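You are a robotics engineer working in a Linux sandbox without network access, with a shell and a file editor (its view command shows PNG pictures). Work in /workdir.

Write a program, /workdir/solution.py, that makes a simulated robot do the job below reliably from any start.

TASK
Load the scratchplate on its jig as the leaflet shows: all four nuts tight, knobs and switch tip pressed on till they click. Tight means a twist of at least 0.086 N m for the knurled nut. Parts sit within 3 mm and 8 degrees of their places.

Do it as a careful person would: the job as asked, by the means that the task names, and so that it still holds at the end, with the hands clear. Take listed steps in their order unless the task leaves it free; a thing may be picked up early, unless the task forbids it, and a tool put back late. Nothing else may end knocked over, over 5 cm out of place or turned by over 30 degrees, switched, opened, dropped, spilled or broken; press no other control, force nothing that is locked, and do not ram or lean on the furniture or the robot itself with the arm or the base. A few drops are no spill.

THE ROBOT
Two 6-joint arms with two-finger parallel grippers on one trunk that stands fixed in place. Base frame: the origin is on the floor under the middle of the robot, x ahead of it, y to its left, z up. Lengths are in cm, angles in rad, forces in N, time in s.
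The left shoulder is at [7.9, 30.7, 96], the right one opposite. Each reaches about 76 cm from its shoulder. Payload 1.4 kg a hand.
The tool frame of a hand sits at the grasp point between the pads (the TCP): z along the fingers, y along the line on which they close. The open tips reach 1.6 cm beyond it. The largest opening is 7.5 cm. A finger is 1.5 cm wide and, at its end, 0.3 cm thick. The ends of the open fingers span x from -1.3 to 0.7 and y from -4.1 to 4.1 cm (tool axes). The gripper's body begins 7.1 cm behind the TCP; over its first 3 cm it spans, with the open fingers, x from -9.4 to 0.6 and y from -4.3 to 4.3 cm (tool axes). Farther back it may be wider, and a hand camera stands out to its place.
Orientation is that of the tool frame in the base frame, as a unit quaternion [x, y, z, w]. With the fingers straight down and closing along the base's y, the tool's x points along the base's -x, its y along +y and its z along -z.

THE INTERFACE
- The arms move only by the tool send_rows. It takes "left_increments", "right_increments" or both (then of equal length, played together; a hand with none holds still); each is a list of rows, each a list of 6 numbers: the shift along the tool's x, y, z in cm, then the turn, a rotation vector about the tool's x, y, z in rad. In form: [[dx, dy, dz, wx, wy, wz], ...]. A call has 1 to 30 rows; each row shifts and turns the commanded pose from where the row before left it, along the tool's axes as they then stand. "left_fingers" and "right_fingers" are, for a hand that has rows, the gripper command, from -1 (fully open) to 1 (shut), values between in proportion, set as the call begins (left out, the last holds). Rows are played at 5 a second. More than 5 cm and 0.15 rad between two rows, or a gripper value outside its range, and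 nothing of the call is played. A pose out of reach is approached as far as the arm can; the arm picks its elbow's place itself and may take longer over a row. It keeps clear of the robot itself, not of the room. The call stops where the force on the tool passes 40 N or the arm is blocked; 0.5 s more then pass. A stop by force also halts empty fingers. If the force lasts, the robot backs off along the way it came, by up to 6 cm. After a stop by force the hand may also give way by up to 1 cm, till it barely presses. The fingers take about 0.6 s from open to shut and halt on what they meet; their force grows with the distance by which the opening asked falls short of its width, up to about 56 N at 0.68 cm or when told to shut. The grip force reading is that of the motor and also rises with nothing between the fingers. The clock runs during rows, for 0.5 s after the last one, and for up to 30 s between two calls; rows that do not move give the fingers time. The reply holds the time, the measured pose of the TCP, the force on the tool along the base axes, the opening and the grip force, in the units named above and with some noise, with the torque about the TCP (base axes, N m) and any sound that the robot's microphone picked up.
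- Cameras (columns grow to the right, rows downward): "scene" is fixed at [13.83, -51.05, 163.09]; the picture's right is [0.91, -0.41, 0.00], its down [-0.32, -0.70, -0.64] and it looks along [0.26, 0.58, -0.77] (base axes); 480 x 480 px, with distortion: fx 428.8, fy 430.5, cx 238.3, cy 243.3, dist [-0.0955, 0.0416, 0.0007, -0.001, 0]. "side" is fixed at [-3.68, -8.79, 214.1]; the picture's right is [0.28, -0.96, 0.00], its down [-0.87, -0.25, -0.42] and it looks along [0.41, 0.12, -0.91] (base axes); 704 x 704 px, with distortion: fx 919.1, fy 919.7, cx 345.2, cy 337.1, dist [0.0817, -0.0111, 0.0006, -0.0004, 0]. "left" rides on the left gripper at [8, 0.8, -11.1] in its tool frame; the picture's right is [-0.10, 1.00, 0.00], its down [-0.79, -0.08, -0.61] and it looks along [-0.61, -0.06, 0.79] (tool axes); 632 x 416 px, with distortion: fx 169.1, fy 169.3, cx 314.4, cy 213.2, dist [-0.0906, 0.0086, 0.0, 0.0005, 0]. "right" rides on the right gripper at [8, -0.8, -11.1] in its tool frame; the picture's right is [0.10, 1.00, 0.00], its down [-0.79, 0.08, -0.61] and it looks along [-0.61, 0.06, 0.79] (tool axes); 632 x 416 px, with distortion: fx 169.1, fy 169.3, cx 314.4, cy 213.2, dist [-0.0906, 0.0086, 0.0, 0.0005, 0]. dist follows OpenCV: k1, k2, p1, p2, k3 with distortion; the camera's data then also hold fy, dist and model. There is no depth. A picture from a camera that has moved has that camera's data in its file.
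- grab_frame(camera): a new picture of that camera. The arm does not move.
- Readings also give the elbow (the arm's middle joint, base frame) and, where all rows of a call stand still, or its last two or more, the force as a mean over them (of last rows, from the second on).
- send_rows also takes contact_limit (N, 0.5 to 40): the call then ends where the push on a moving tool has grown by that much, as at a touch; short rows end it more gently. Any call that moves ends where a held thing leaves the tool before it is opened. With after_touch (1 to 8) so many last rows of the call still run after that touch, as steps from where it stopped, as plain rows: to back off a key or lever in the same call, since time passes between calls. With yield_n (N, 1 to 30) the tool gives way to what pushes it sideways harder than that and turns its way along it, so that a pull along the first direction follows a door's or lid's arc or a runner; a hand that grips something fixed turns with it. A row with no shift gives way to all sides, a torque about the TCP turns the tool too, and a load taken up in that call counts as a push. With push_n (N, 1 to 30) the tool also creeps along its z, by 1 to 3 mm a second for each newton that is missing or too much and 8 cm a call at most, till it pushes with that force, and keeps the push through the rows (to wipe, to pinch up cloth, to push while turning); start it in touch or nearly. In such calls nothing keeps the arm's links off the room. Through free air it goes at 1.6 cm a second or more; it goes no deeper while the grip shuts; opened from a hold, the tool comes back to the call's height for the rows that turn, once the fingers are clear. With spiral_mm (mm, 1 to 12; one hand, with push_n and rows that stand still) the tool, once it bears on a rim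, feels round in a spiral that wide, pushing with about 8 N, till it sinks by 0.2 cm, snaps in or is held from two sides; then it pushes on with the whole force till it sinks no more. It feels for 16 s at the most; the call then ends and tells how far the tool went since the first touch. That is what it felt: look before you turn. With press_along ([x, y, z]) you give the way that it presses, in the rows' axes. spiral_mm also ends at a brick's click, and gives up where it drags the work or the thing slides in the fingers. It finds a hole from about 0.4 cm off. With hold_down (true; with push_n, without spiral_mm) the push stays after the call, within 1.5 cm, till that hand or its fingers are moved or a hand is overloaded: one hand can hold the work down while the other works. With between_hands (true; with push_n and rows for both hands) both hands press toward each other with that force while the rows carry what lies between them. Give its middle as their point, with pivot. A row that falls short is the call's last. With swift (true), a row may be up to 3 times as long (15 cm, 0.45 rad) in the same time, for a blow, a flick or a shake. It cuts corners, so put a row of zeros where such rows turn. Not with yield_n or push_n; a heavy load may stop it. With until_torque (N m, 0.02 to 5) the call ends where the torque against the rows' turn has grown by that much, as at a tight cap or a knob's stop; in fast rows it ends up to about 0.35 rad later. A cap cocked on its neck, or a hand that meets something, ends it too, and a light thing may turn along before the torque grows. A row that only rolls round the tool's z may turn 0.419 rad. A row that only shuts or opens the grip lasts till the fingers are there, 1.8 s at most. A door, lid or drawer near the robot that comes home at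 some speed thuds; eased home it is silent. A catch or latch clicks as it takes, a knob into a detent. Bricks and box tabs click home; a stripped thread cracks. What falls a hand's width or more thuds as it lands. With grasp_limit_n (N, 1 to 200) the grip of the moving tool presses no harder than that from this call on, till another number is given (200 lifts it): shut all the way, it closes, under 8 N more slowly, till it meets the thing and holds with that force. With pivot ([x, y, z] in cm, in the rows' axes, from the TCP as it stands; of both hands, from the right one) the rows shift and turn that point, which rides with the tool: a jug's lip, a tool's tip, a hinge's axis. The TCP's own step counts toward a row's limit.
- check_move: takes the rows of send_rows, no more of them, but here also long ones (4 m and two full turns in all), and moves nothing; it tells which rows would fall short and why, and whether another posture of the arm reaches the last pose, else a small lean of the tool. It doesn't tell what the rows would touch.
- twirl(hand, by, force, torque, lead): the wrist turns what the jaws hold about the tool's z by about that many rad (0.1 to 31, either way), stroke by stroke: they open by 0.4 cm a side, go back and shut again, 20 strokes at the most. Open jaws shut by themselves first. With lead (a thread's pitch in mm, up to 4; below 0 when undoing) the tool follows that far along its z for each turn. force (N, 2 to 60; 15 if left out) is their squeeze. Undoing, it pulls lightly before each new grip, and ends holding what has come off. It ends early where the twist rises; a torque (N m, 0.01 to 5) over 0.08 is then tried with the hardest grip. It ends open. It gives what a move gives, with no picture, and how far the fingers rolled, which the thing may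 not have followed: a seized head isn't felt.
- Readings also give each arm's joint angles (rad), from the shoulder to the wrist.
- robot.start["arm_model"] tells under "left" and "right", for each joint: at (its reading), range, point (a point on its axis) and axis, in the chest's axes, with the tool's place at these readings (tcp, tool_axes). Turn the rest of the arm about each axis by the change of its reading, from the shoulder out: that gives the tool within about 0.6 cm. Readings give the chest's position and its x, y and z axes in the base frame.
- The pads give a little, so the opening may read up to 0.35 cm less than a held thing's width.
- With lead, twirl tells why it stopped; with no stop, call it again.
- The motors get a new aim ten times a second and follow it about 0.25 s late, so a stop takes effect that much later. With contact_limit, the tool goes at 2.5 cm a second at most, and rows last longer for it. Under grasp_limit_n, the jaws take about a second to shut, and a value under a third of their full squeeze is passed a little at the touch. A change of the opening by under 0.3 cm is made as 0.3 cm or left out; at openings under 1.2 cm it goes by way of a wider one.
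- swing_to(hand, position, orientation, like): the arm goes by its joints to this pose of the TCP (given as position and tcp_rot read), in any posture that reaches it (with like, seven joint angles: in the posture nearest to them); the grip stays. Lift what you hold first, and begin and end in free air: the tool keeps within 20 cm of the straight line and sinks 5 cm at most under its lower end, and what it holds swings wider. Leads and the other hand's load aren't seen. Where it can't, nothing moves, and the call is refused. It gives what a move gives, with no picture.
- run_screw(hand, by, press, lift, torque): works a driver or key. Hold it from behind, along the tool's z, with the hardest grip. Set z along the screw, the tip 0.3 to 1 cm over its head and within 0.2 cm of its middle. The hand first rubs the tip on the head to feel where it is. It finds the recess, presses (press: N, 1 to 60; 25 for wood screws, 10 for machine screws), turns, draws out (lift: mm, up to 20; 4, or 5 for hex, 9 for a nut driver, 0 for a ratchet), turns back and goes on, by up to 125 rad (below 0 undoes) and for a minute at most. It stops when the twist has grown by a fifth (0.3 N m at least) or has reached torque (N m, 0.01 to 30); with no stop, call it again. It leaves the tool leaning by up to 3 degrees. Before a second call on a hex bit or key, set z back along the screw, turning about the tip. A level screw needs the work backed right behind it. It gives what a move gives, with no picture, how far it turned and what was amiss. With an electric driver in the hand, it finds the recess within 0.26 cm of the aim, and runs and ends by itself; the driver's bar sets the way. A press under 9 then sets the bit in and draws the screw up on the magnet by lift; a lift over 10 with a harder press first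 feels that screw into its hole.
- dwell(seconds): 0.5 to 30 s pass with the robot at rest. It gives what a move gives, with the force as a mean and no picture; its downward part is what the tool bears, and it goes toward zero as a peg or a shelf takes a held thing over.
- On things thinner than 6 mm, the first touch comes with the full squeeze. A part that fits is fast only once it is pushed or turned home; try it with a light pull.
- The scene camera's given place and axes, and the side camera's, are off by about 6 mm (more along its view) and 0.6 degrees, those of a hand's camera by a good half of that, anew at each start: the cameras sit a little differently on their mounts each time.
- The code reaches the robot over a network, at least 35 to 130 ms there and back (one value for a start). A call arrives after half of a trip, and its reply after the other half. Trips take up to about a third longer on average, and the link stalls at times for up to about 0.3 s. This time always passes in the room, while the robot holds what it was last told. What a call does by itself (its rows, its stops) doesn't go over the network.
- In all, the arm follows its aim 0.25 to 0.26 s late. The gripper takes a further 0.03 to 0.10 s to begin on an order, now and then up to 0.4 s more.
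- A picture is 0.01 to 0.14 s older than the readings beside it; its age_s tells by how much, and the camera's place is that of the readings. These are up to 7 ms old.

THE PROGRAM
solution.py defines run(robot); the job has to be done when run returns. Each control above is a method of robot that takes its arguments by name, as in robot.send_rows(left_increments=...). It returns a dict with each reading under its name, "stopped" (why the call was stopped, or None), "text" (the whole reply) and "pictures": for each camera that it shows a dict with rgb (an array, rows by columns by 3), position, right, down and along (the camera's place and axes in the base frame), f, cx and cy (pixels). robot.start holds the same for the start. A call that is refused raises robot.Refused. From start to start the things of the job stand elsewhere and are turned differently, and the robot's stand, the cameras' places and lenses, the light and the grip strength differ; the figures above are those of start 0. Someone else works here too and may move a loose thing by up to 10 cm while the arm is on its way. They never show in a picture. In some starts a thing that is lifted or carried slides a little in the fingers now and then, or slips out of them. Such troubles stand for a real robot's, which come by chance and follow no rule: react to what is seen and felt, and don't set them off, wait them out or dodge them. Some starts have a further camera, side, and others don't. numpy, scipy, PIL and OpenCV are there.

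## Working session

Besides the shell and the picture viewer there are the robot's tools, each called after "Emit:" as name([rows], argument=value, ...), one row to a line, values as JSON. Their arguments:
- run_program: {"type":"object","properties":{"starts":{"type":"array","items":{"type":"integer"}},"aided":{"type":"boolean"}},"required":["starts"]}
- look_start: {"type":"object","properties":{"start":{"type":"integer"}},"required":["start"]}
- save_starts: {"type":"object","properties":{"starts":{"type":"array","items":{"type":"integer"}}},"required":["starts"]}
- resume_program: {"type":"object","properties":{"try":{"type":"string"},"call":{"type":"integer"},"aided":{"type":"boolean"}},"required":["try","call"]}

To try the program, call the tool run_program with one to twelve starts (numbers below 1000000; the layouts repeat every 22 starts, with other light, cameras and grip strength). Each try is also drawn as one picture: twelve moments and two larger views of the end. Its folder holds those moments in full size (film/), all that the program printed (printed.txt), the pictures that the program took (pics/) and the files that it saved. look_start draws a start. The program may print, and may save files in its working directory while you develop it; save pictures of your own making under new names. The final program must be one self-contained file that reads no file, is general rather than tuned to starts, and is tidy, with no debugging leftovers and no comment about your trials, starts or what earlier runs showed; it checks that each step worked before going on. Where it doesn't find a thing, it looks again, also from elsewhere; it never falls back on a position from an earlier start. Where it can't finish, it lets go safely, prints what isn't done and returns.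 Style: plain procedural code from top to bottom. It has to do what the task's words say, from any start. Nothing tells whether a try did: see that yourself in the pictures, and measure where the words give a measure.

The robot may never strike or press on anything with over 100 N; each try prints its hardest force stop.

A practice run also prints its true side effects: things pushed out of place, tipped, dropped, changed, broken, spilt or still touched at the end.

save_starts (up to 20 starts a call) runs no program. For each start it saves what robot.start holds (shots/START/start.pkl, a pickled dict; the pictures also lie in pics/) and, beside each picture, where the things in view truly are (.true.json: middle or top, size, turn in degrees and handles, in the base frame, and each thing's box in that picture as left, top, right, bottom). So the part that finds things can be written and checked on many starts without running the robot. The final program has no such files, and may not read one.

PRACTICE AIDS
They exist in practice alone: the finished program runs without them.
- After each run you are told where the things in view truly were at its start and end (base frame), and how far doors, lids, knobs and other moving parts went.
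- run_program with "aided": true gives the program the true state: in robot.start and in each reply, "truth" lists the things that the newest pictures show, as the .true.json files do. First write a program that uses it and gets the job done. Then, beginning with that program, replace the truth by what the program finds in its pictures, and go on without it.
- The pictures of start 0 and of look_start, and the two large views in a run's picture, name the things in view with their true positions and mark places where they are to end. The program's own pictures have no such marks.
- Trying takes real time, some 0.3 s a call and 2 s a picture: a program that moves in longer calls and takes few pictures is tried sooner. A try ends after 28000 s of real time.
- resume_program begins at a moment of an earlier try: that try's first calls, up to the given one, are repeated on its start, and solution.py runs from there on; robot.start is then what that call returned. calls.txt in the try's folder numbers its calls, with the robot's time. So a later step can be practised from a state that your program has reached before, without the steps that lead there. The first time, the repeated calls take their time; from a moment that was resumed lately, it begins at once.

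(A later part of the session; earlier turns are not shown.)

```bash
cd /workdir && ls -t dev | head -30; cat dev/tip35.py; echo ------; cat dev/s1.py; echo -----; cat dev/off.py
```

```text
s4.py
body.py
s3.py
s2.py
s1.py
tip35.py
tail35.py
off.py
hooks.py
src_ctx6
p2.py
src_ctx5
p1.py
tipm.sh
mock_extra.py
t20.py
m1.py
mock.py
empty.py
src_ctx4
t19.py
e9.py
t18.py
t17.py
src_ctx3
k5.py
k4.py
k3.py
t16.py
t15.py
_slid=slid
def slid(hand,view):
    return False if state[hand]['held']['kind']=='tip' else _slid(hand,view)
def at(hand,part,target):
    carry(hand,where(hand));return (part['pose'][:3,3]-target[:3,3])
def spiral(hand,n,mm):
    arm=state[hand];down=measured(hand)[:3,:3].T@[0,0,-1.]
    state['reply']=state['robot'].send_rows(**{hand+'_increments':[[0]*6]*5},push_n=n,spiral_mm=mm,press_along=down.tolist())
    arm.update(command=measured(hand),aim=where(hand))
def trial(hand,target):
    part=state[hand]['held'];rim=SHAFT_TOPS[stud_at(target)];on=raised(target,rim-target[2,3])
    come_over(hand,raised(on,0.2))
    G=inv(part['grip'])
    for dx in (-0.2,-0.1,0,0.1,0.2) if part['kind']=='tip' else ():
        for dy in (-0.15,-0.075,0,0.075,0.15):
            P=shift(dx,dy)@on
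            move(hand,raised(state[hand]['aim'],0.6),raised(P,0.2)@G,step=0.5,shake=4);a=at(hand,part,on);learn(hand,0.3)
            glide(hand,[raised(P,z)@G for z in (0.1,0,-0.1,-0.1,-0.1)],[0,0,0,0.1,0.2],0.5)
            note('peck',dx,dy,a,at(hand,part,on))
    for off in ((0.2,0),(-0.2,0.1)):
        move(hand,raised(state[hand]['aim'],0.8),step=0.5);P=shift(*off)@on
        settle(hand,raised(P,0.2)@G,within=0.06,tries=2);look(hand);move(hand,P@G,step=0.2)
        note('rub',off,rub(hand,P@G,P[:2,3],corner_of(P@G)[2]-0.27,(0.1,0.2,0.3,0.4),0),at(hand,part,on));look(hand,steady=False)
    for off,n in (((0.2,0.1),4),((-0.2,-0.1),6),((0,0),12),((0,0),20)):
        if state['heard']: break
        move(hand,raised(state[hand]['aim'],1.2),step=0.5);P=shift(*off)@on
        settle(hand,raised(P,0.2)@G,within=0.06,tries=2);look(hand);move(hand,P@G,step=0.2)
        spiral(hand,n,4);note('spiral',off,n,at(hand,part,on),reading(hand,'ft_force'),reading(hand,'gripper_width'));look(hand,steady=False)
    note('heard',state['heard']);state['heard']=[]
    let_go(hand);part['pose']=target;look(hand);note('end',tr(part))
    return True
def main(robot):
    resume(robot,'011_start35/state.pkl',381);LIMIT[0]=1400
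    for p in state['parts']:
        if p['kind']=='nut': p['pose'][2,3]=1.32
        if p['kind']=='pot': p['pose'][2,3]=2.1
    tip=of_kind('tip')[0];tip['pose']=resting('tip',*apply(tip['pose'],(0,0,.75))[:2],np.arctan2(tip['pose'][1,2],tip['pose'][0,2]))
    load('tip',STUDS[0],5.35,trial);checkpoint()
    load('knob',STUDS[1],4.6,trial);checkpoint()
    load('knob',STUDS[2],4.6,press_on);checkpoint()
------
exec(open('/workdir/dev/off.py').read())
import re
def test(view,kind,target,others,lower=0.0):
    target=raised(target,-lower)
    rows=shown_edges(view,SHAPES[kind],target,others)
    rows=rows[(apply(target,rows[:,0])[:,2]>JIG_TOP+0.5-lower)&(rows[:,1,2]==0)]
    size=abs(points_of(kind,np.eye(4))).max(0)
    seated=search_pose([view],rows,nudges(target,0.08,5))[1]
    poses=[target@shift(0,0,lift)@turn(axis,share*min(lift/size[1-axis],0.3)) for lift in (0.35,0.45,0.6,0.9,1.2,1.6) for axis,share in ((0,0),(0,-1),(0,1),(1,-1),(1,1)) if lift<SEATS[kind][1]-target[2,3]+0.1-lower]
    found,c=max((search_pose([view],rows,nudges(p,0.08,5)) for p in poses),key=lambda f:f[1])
    prof=[search_pose([view],rows,nudges(raised(target,z),0.04,3))[1] for z in np.arange(-0.2,0.51,0.1)]
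    return seated,c,found[2,3]-target[2,3],len(rows),np.array(prof).round(2)
for run in sorted(glob.glob('runs/019_*')):
    txt=open(run+'/out.txt').read();calls={};k=None
    for l in txt.split('\n'):
        if ' pick ' in l: k=l.split()[3]
        if 'sits?' in l: calls[int(l[1:].split()[0])]=(k,l)
    if not calls or not os.path.exists(run+'/state.pkl'): continue
    load_state(run[5:]);print(run)
    for v in views(run[5:],calls)[:9 if '42' not in run else 99]:
        k,l=calls[v['call']];c=corner_of(v['tool'])
        places=SLOTS if k in('pickup','cap') else STUDS
        T=flat(*min(places,key=lambda p:norm(c[:2]-p)*0+abs(c[1]-p[1])),0,SEATS[k][0])
        a=test(v,k,T,[]);b=test(v,k,T,[],0.4)
        print(' ',v['call'],k,'%.2f %.2f z%.2f n%d'%a[:4],a[4],'| neg %.2f %.2f'%b[:2],l.split("'T',")[-1][-22:])
-----
import sys,pickle,glob,os,json
_src=''.join(open(f).read() for f in sorted(glob.glob('/workdir/src/[a-y]_*.py')))
exec(compile(_src,'SRC','exec'))
np.set_printoptions(precision=3,suppress=True,linewidth=200)
def views(run,calls=None):
    if os.path.exists(f'/workdir/runs/{run}/views.pks'):
        V=[];f=open(f'/workdir/runs/{run}/views.pks','rb')
        try:
            while 1: V.append(pickle.load(f))
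        except (EOFError,pickle.UnpicklingError): pass
    else: V=pickle.load(open(f'/workdir/runs/{run}/views.pkl','rb'))
    if calls is not None: V=[v for v in V if v['call'] in calls]
    for v in V: v['soft']=cv2.GaussianBlur(v['rgb'].astype(np.float32),(0,0),0.7)
    return V
def load_state(run):
    state.clear(); state.update(pickle.load(open(f'/workdir/runs/{run}/state.pkl','rb')))
def sheet(ims,n,path='/workdir/v/a.png'):
    H=max(i.shape[0] for i in ims);W=max(i.shape[1] for i in ims)
    ims=[np.pad(i,((0,H-i.shape[0]),(0,W-i.shape[1]),(0,0))) for i in ims]
    while len(ims)%n: ims.append(np.zeros_like(ims[0]))
    cv2.imwrite(path,np.clip(np.vstack([np.hstack(ims[i:i+n]) for i in range(0,len(ims),n)]),0,255)[:,:,::-1].astype(np.uint8))
def zoom(v,p,size=6,N=300,gain=1.0,lines=()):
    """virtual pinhole, upright, aimed at bench point p; size cm across"""
    c=v['pose'][:3,3];p=np.array(p,float);z=(p-c)/norm(p-c);x=np.cross(z,[0,0,1.]);x/=norm(x);y=np.cross(z,x)
    g=(np.arange(N)-N/2+.5)*size/N
    P=p+g[None,:,None]*x+g[:,None,None]*y
    im=np.clip(sample(v['rgb'].astype('f4'),pixels(v,P))*gain,0,255).astype(np.uint8).copy()
    for L,col in lines:
        d=np.asarray(L,float)-c;k=norm(p-c)/(d@z);uv=np.c_[d@x*k,d@y*k]*N/size+N/2-.5
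        cv2.polylines(im,[np.round(uv*16).astype(np.int32)],True,col,1,cv2.LINE_AA,4)
    return im
def label(im,t):
    cv2.putText(im,str(t),(3,14),0,0.45,(255,255,0),1,cv2.LINE_AA);return im
def old_views(run):
    V=views(run)
    for v in V: v['pose']=shift(0,0,0.2)@v['pose']
    return V
def top(v,z,x0,x1,y0,y1,s,gain=1.):
    im,ok=from_above(v,z,np.arange(x1,x0,-1/s),np.arange(y1,y0,-1/s)); return np.clip(im*ok[...,None]*gain,0,255).astype('u1')
def grid(im,x1,y1,s,step):
    im=im.copy()
    for x in np.arange(np.floor(x1/step)*step,x1-im.shape[0]/s,-step):
        r=int(round((x1-x)*s)); im[r:r+1,::4]=255; cv2.putText(im,'%g'%x,(0,r-1),0,0.35,(255,255,0),1)
    for y in np.arange(np.floor(y1/step)*step,y1-im.shape[1]/s,-step):
        c=int(round((y1-y)*s)); im[::4,c:c+1]=255; cv2.putText(im,'%g'%y,(c+1,10),0,0.35,(255,255,0),1)
    return im
def zoom_fit(v,shape,pose,size=6,N=300,gain=1.3,others=(),at=None):
    rows=shown_edges(v,shape,pose,others)
    p=apply(pose,[0,0,0 if isinstance(shape,np.ndarray) else max(s['top'] for s in shape)/2]) if at is None else np.array(at,float)
    im=zoom(v,p,size,N,gain)
    c=v['pose'][:3,3];z=(p-c)/norm(p-c);x=np.cross(z,[0,0,1.]);x/=norm(x);y=np.cross(z,x)
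    d=apply(pose,rows[:,0])-c;k=norm(p-c)/(d@z);uv=np.c_[d@x*k,d@y*k]*N/size+N/2-.5
    for q in uv: cv2.circle(im,tuple(np.round(q*16).astype(int)),14,(255,0,255),-1,cv2.LINE_AA,4)
    return im
YAW0={'pickup':90,'cap':90,'switch':90,'pot':90,'jack':90,'nut':0,'knob':0}
NAME={'coil':'pickup','pickup cap':'cap','switch':'switch','potent':'pot','jack':'jack','nut':'nut','knob':'knob','plate':'plate'}
def truths(v,run=None):
    out=[]
    T=v['truth'] if run is None else [t for w in run for t in (w['truth'] or [])]
    for t in {tuple(t['centre']):t for t in T}.values():
        k=[b for a,b in NAME.items() if a in t['name']][0]
        out.append((k,inv(v['bench'])@flat(t['centre'][0],t['centre'][1],rad(t['yaw']+90),t['foot_top_z'][0])))
    return out
def show(v,k=1,extra=()):
    im=cv2.resize(v['rgb'],None,fx=k,fy=k,interpolation=cv2.INTER_CUBIC).copy()
    cs,_=cv2.findContours(cv2.resize(v['hidden'],None,fx=k,fy=k),cv2.RETR_LIST,cv2.CHAIN_APPROX_NONE);cv2.drawContours(im,cs,-1,(0,255,255),1)
    for pts,col in [(JIG_EDGES[:,0],(255,0,255))]+list(extra):
        for q in pixels(v,pts)[apply(inv(v['pose']),pts)[:,2]>1]: cv2.circle(im,tuple(np.round(((q+.5)*k-.5)*16).astype(int)),10,col,-1,cv2.LINE_AA,4)
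    return im
def plot(series,W=420,H=300,title=''):
    """series: list of (x,y)"""
    im=np.full((H,W,3),30,np.uint8);X=np.concatenate([np.ravel(s[0]) for s in series]);Y=np.concatenate([np.ravel(s[1]) for s in series])
    x0,x1,y0,y1=X.min(),X.max()+1e-9,Y.min(),Y.max()+1e-9
    f=lambda x,y:np.c_[10+(np.asarray(x)-x0)/(x1-x0)*(W-20),H-10-(np.asarray(y)-y0)/(y1-y0)*(H-40)]
    for L in (([x0,x1],[0,0]),([0,0],[y0,y1])): cv2.polylines(im,[f(*L).astype(np.int32)],False,(90,90,90))
    for s,c in zip(series,[(255,80,80),(80,255,80),(100,150,255),(255,255,0),(255,0,255),(0,255,255)]*5):
        P=f(s[0],s[1]);cv2.polylines(im,[(P*16).astype(np.int32)],False,c,1,cv2.LINE_AA,4)
        for p in P: cv2.circle(im,tuple((p*16).astype(int)),24,c,-1,cv2.LINE_AA,4)
    return label(im,'%s x %.3g..%.3g y %.3g..%.3g'%(title,x0,x1,y0,y1))
```

```bash
cd /workdir && grep -n "laid\|plate" runs/020_start35/out.txt | cut -c1-220 | head -20; ls runs | tail -12; for s in runs/019_*; do echo $s; grep -c . $s/out.txt; grep " plate \|laid" $s/out.txt | cut -c1-200 | head -14; done
```

```text
019_start26
019_start27
019_start28
019_start3
019_start30
019_start31
019_start34
019_start38
019_start42
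020_start35
021_start35
022_start18
runs/019_start0
159
runs/019_start18
49
runs/019_start23
0
runs/019_start26
0
runs/019_start27
76
runs/019_start28
161
runs/019_start3
163
runs/019_start30
164
runs/019_start31
0
runs/019_start34
190
runs/019_start38
0
runs/019_start42
333
[596 1109s] plan plate left True -0.86
[598 1116s] pick plate left [-0.007  0.85  -0.   ]
[606 1131s]   plate 0.679 [-0.132  0.014  2.865  0.001  0.003 -0.001] 0.139 4.593 (105, 107) ('T', [-0.1, 0.3], -90.0, 0, [6.2, 6.7])
[609 1136s]   plate 0.677 [-0.033  0.086  2.519  0.003 -0.002  0.001] 0.091 4.594 (87, 96) ('T', [0.0, 0.3], -90.0, 0, [5.9, 6.3])
[611 1139s]   plate 0.672 [ 0.063 -0.178  1.912 -0.002 -0.    -0.002] 0.183 4.593 (60, 66) ('T', [0.1, 0.1], -90.0, 0, [5.3, 5.7])
[613 1143s]   plate 0.624 [ 0.177  0.094  1.052 -0.001 -0.006  0.003] 0.207 4.589 (49, 58) ('T', [0.2, 0.4], -90.0, 0, [4.5, 4.8])
[620 1155s]   laid 0.579 [ 0.173  0.074  0.88  -0.004  0.025 -0.003] 1.02 ('T', [0.2, 0.4], -90.0, 1, [4.2, 4.8])
[627 1175s]   laid 0.659 [ 0.147 -0.054  0.684  0.028  0.049 -0.02 ] 1.051 ('T', [0.2, 0.2], -91.0, 4, [3.3, 5.3])
[636 1199s]   laid 0.655 [ 0.168 -0.078  0.718  0.008  0.071 -0.013] 1.096 ('T', [0.2, 0.2], -90.0, 5, [3.5, 5.2])
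[643 1216s]   laid 0.704 [ 0.211 -0.061  0.68   0.028  0.061 -0.027] 1.103 ('T', [0.2, 0.2], -91.0, 4, [3.4, 5.3])
[652 1241s]   laid 0.715 [ 0.206 -0.058  0.684  0.028  0.062 -0.027] 1.111 ('T', [0.2, 0.2], -91.0, 4, [3.4, 5.3])
[660 1260s]   laid 0.682 [ 0.261 -0.072  0.714  0.003  0.081 -0.015] 1.112 ('T', [0.3, 0.2], -91.0, 5, [3.5, 5.2])
[671 1289s]   laid 0.728 [ 0.249 -0.06   0.719  0.001  0.083 -0.014] 1.117 ('T', [0.3, 0.2], -90.0, 5, [3.5, 5.2])
[679 1308s]   laid 0.736 [ 0.266 -0.053  0.714  0.     0.078 -0.011] 1.092 ('T', [0.3, 0.2], -90.0, 4, [3.6, 5.1])
```

```bash
cd /workdir && ls runs | tr '\n' ' '; for s in runs/01[0-8]_*; do n=$(grep -c " plate \|laid" $s/out.txt 2>/dev/null); [ "$n" != "0" ] && [ -n "$n" ] && echo $s $n; done; grep -A40 "pick plate" runs/011_start35/out.txt | cut -c1-200 | tail -40
```

```text
003_start0 004_start0 004_start13 004_start16 004_start3 005_start0 006_start0 006_start3 007_start0 007_start18 007_start3 008_start23 008_start24 008_start26 008_start27 008_start28 008_start30 008_start31 008_start32 008_start33 008_start35 008_start36 008_start43 009_start0 009_start26 009_start30 010_start0 010_start26 011_start27 011_start3 011_start30 011_start32 011_start35 011_start36 012_start35 013_start35 014_start35 015_start35 016_start35 017_start35 018_start35 019_start0 019_start18 019_start23 019_start26 019_start27 019_start28 019_start3 019_start30 019_start31 019_start34 019_start38 019_start42 020_start35 021_start35 022_start18 runs/011_start3 8
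runs/011_start30 8
runs/011_start32 8
runs/011_start35 10
runs/011_start36 8
[328 599s] pick plate right [ 0.037  0.8   -0.   ] fit 0.615 0.477 [ 0.098 -0.237 -0.    -0.    -0.     0.007] (60, 74)
[330 603s]   lag [ 0.036 -0.034  0.076  0.004 -0.002  0.002] width 3.55 3.68 27.3
[331 603s]   held 0.761 [ 0.017  0.001 -0.355  0.009 -0.007  0.004] (50, 74)
[335 610s]   slid? 0.643 0.643 [ 0.  0.  0. -0. -0. -0.]
[339 618s] plan plate left True -1.453
[344 632s] pick plate left [-0.15  0.9   0.  ] fit 0.613 0.335 [-0.022  0.448  0.    -0.    -0.     0.006] (39, 63)
[346 636s]   lag [-0.054  0.649 -0.237 -0.021  0.004  0.007] width 3.55 3.68 28.6
[347 636s]   held 0.709 [ 0.154 -0.014  0.19  -0.002  0.004  0.015] (41, 63)
[351 646s]   plate 0.655 [-0.107 -0.148  2.088  0.002  0.002 -0.004] (133, 144) ('T', [-0.1, 0.1], -90.0, 0, [6.5, 6.9])
[355 652s]   plate 0.666 [-0.044  0.043  1.678  0.001  0.004 -0.001] (116, 129) ('T', [0.0, 0.3], -90.0, 1, [6.1, 6.5])
[359 659s]   plate 0.692 [ 0.014 -0.025  1.643  0.003 -0.    -0.001] (119, 130) ('T', [0.0, 0.2], -90.0, 0, [6.0, 6.5])
[363 666s]   plate 0.619 [ 0.066  0.014  0.152  0.    -0.003 -0.002] (61, 63) ('T', [0.0, 0.2], -90.0, 0, [4.6, 4.9])
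[367 673s]   plate 0.601 [-0.045  0.028  0.25   0.003  0.    -0.001] (59, 70) ('T', [-0.1, 0.3], -90.0, 0, [4.6, 5.1])
[372 682s]   down [ 0.087 -0.074  0.004 -0.001 -0.002  0.003] [-1.0, 0.0, -0.1] ('T', [0.0, 0.2], -89.0, 0, [4.4, 4.8])
[381 692s]   laid [[ 1.     0.007 -0.003 -0.115]
 [-0.007  1.     0.003 -0.051]
 [ 0.003 -0.003  1.     3.681]
 [ 0.     0.     0.     1.   ]] 0.604 ('T', [-0.1, 0.2], -90.0, 0, [3.6, 3.8])
[381 692s] END
[381 692s] real 1042.455
```

```bash
cd /workdir && cat dev/s4.py; grep -n "DROPPED\|left the tool\|BLOCKED" runs/0*/out.txt | cut -c1-260 | head -20
```

```text
exec(open('/workdir/dev/off.py').read())
from scipy.optimize import minimize
import re
D=pickle.load(open('/workdir/runs/022_start18/D.pkl','rb'))
D=[d for d in D if 'at its end' not in d[1] and 'another' not in d[1]]
D=[d for d in D if corner_of(d[0])[1]>14 or corner_of(d[0])[0]>14]
R=np.array([d[0] for d in D]);hit=np.array(['body' in d[1] for d in D])
J=inverse('left',R)[0]
link=shift(apply(R,WRIST))@turn(2,J[:,0])@turn(1,J[:,1:4].sum(1)-np.pi)
G=[[apply(link,p) for p in ((0,0,0),(4.5,0,0),(0,0,7.4))],[apply(R,(8.5,0,-11.5))],[apply(R,(x,y,-8.5)) for x in (0,-8.5) for y in (-4,4)],[apply(R,(0,y,0.5)) for y in(-3.5,3.5)],[apply(R,(-3,y,-4)) for y in(-4.5,4.5)]]
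def sd(p,lo,hi):
    d=np.maximum(lo-p,p-hi);return np.linalg.norm(np.maximum(d,0),axis=-1)+np.minimum(d.max(-1),0)
G=[np.array(g) for g in G]
def model(x,each=False):
    out=[np.array([sd(g,np.array([-6,-45,x[0]]),x[1:4]).min(0),sd(g,np.array([-6,x[4],80]),x[5:8]).min(0)])-r for g,r in zip(G,[x[8],3.0,x[9],x[10],x[11]])]
    return np.array(out) if each else np.min(out,(0,1))
x0=np.array([80,15,42,86,24,10,36,100,4,2.5,1,2.])
def cost(x): return np.log1p(np.log1p(np.exp(np.clip(model(x)*np.where(hit,1,-1)/0.25,-30,30)))).sum()+0.2*((x-x0)[8:]**2).sum()+0.003*((x-x0)**2).sum()
best=min((minimize(cost,x0+np.random.randn(12)*k,method='Powell') for k in(0,1,1,1,2,2,2,2,2,2)),key=lambda r:r.fun)
m=model(best.x);print(best.x,best.fun,np.sort(m[hit])[-12:],np.sort(m[~hit])[:12],hit.sum())
E=model(best.x,True);print(np.array([[((E[i,j]==m)&hit).sum() for j in range(2)] for i in range(5)]))
for i in np.flatnonzero(hit&(m>0.6)|~hit&(m<-0.8)): print(corner_of(R[i]),hand_angles(R[i]),J[i],G[1][0][i],m[i].round(1),D[i][1][70:110])
runs/010_start26/out.txt:15:[70 106s]   TEXT send_rows stopped in row 9 (left hand): the held thing left the tool; the commanded pose is now the measured one
runs/010_start26/out.txt:16:[70 109s] left arm stopped: stopped in row 9 (left hand): the held thing left the tool; the commanded pose is now the measured one
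runs/014_start35/out.txt:6:[395 718s]   TEXT send_rows stopped in row 5 (left hand): the held thing left the tool; the commanded pose is now the measured one
runs/014_start35/out.txt:7:[395 720s] left arm stopped: stopped in row 5 (left hand): the held thing left the tool; the commanded pose is now the measured one
runs/014_start35/out.txt:77:[602 1040s]   TEXT send_rows stopped in row 12 (left hand): the held thing left the tool; the commanded pose is now the measured one
runs/014_start35/out.txt:78:[602 1044s] left arm stopped: stopped in row 12 (left hand): the held thing left the tool; the commanded pose is now the measured one
runs/014_start35/out.txt:87:[642 1117s]   TEXT send_rows stopped in row 6 (left hand): the held thing left the tool; the commanded pose is now the measured one
runs/014_start35/out.txt:88:[642 1119s] left arm stopped: stopped in row 6 (left hand): the held thing left the tool; the commanded pose is now the measured one
runs/015_start35/out.txt:50:[689 1220s]   TEXT send_rows stopped in row 8 (left hand): the held thing left the tool; the commanded pose is now the measured one
runs/015_start35/out.txt:51:[689 1223s] left arm stopped: stopped in row 8 (left hand): the held thing left the tool; the commanded pose is now the measured one
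runs/015_start35/out.txt:59:[699 1251s]   TEXT send_rows stopped in row 9 (left hand): the held thing left the tool; the commanded pose is now the measured one
runs/015_start35/out.txt:60:[699 1255s] left arm stopped: stopped in row 9 (left hand): the held thing left the tool; the commanded pose is now the measured one
runs/017_start35/out.txt:15:[703 1297s]   TEXT send_rows stopped in row 10 (left hand): the held thing left the tool; the commanded pose is now the measured one
runs/017_start35/out.txt:16:[703 1302s] left arm stopped: stopped in row 10 (left hand): the held thing left the tool; the commanded pose is now the measured one
runs/017_start35/out.txt:25:[719 1356s]   TEXT send_rows stopped in row 20 (left hand): the held thing left the tool; the commanded pose is now the measured one
runs/017_start35/out.txt:26:[719 1364s] left arm stopped: stopped in row 20 (left hand): the held thing left the tool; the commanded pose is now the measured one
runs/017_start35/out.txt:29:[723 1369s]   TEXT send_rows stopped in row 16 (left hand): the held thing left the tool; the commanded pose is now the measured one
runs/017_start35/out.txt:30:[723 1376s] left arm stopped: stopped in row 16 (left hand): the held thing left the tool; the commanded pose is now the measured one
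runs/017_start35/out.txt:33:[727 1380s]   TEXT send_rows stopped in row 20 (left hand): the held thing left the tool; the commanded pose is now the measured one
runs/017_start35/out.txt:34:[727 1388s] left arm stopped: stopped in row 20 (left hand): the held thing left the tool; the commanded pose is now the measured one
```

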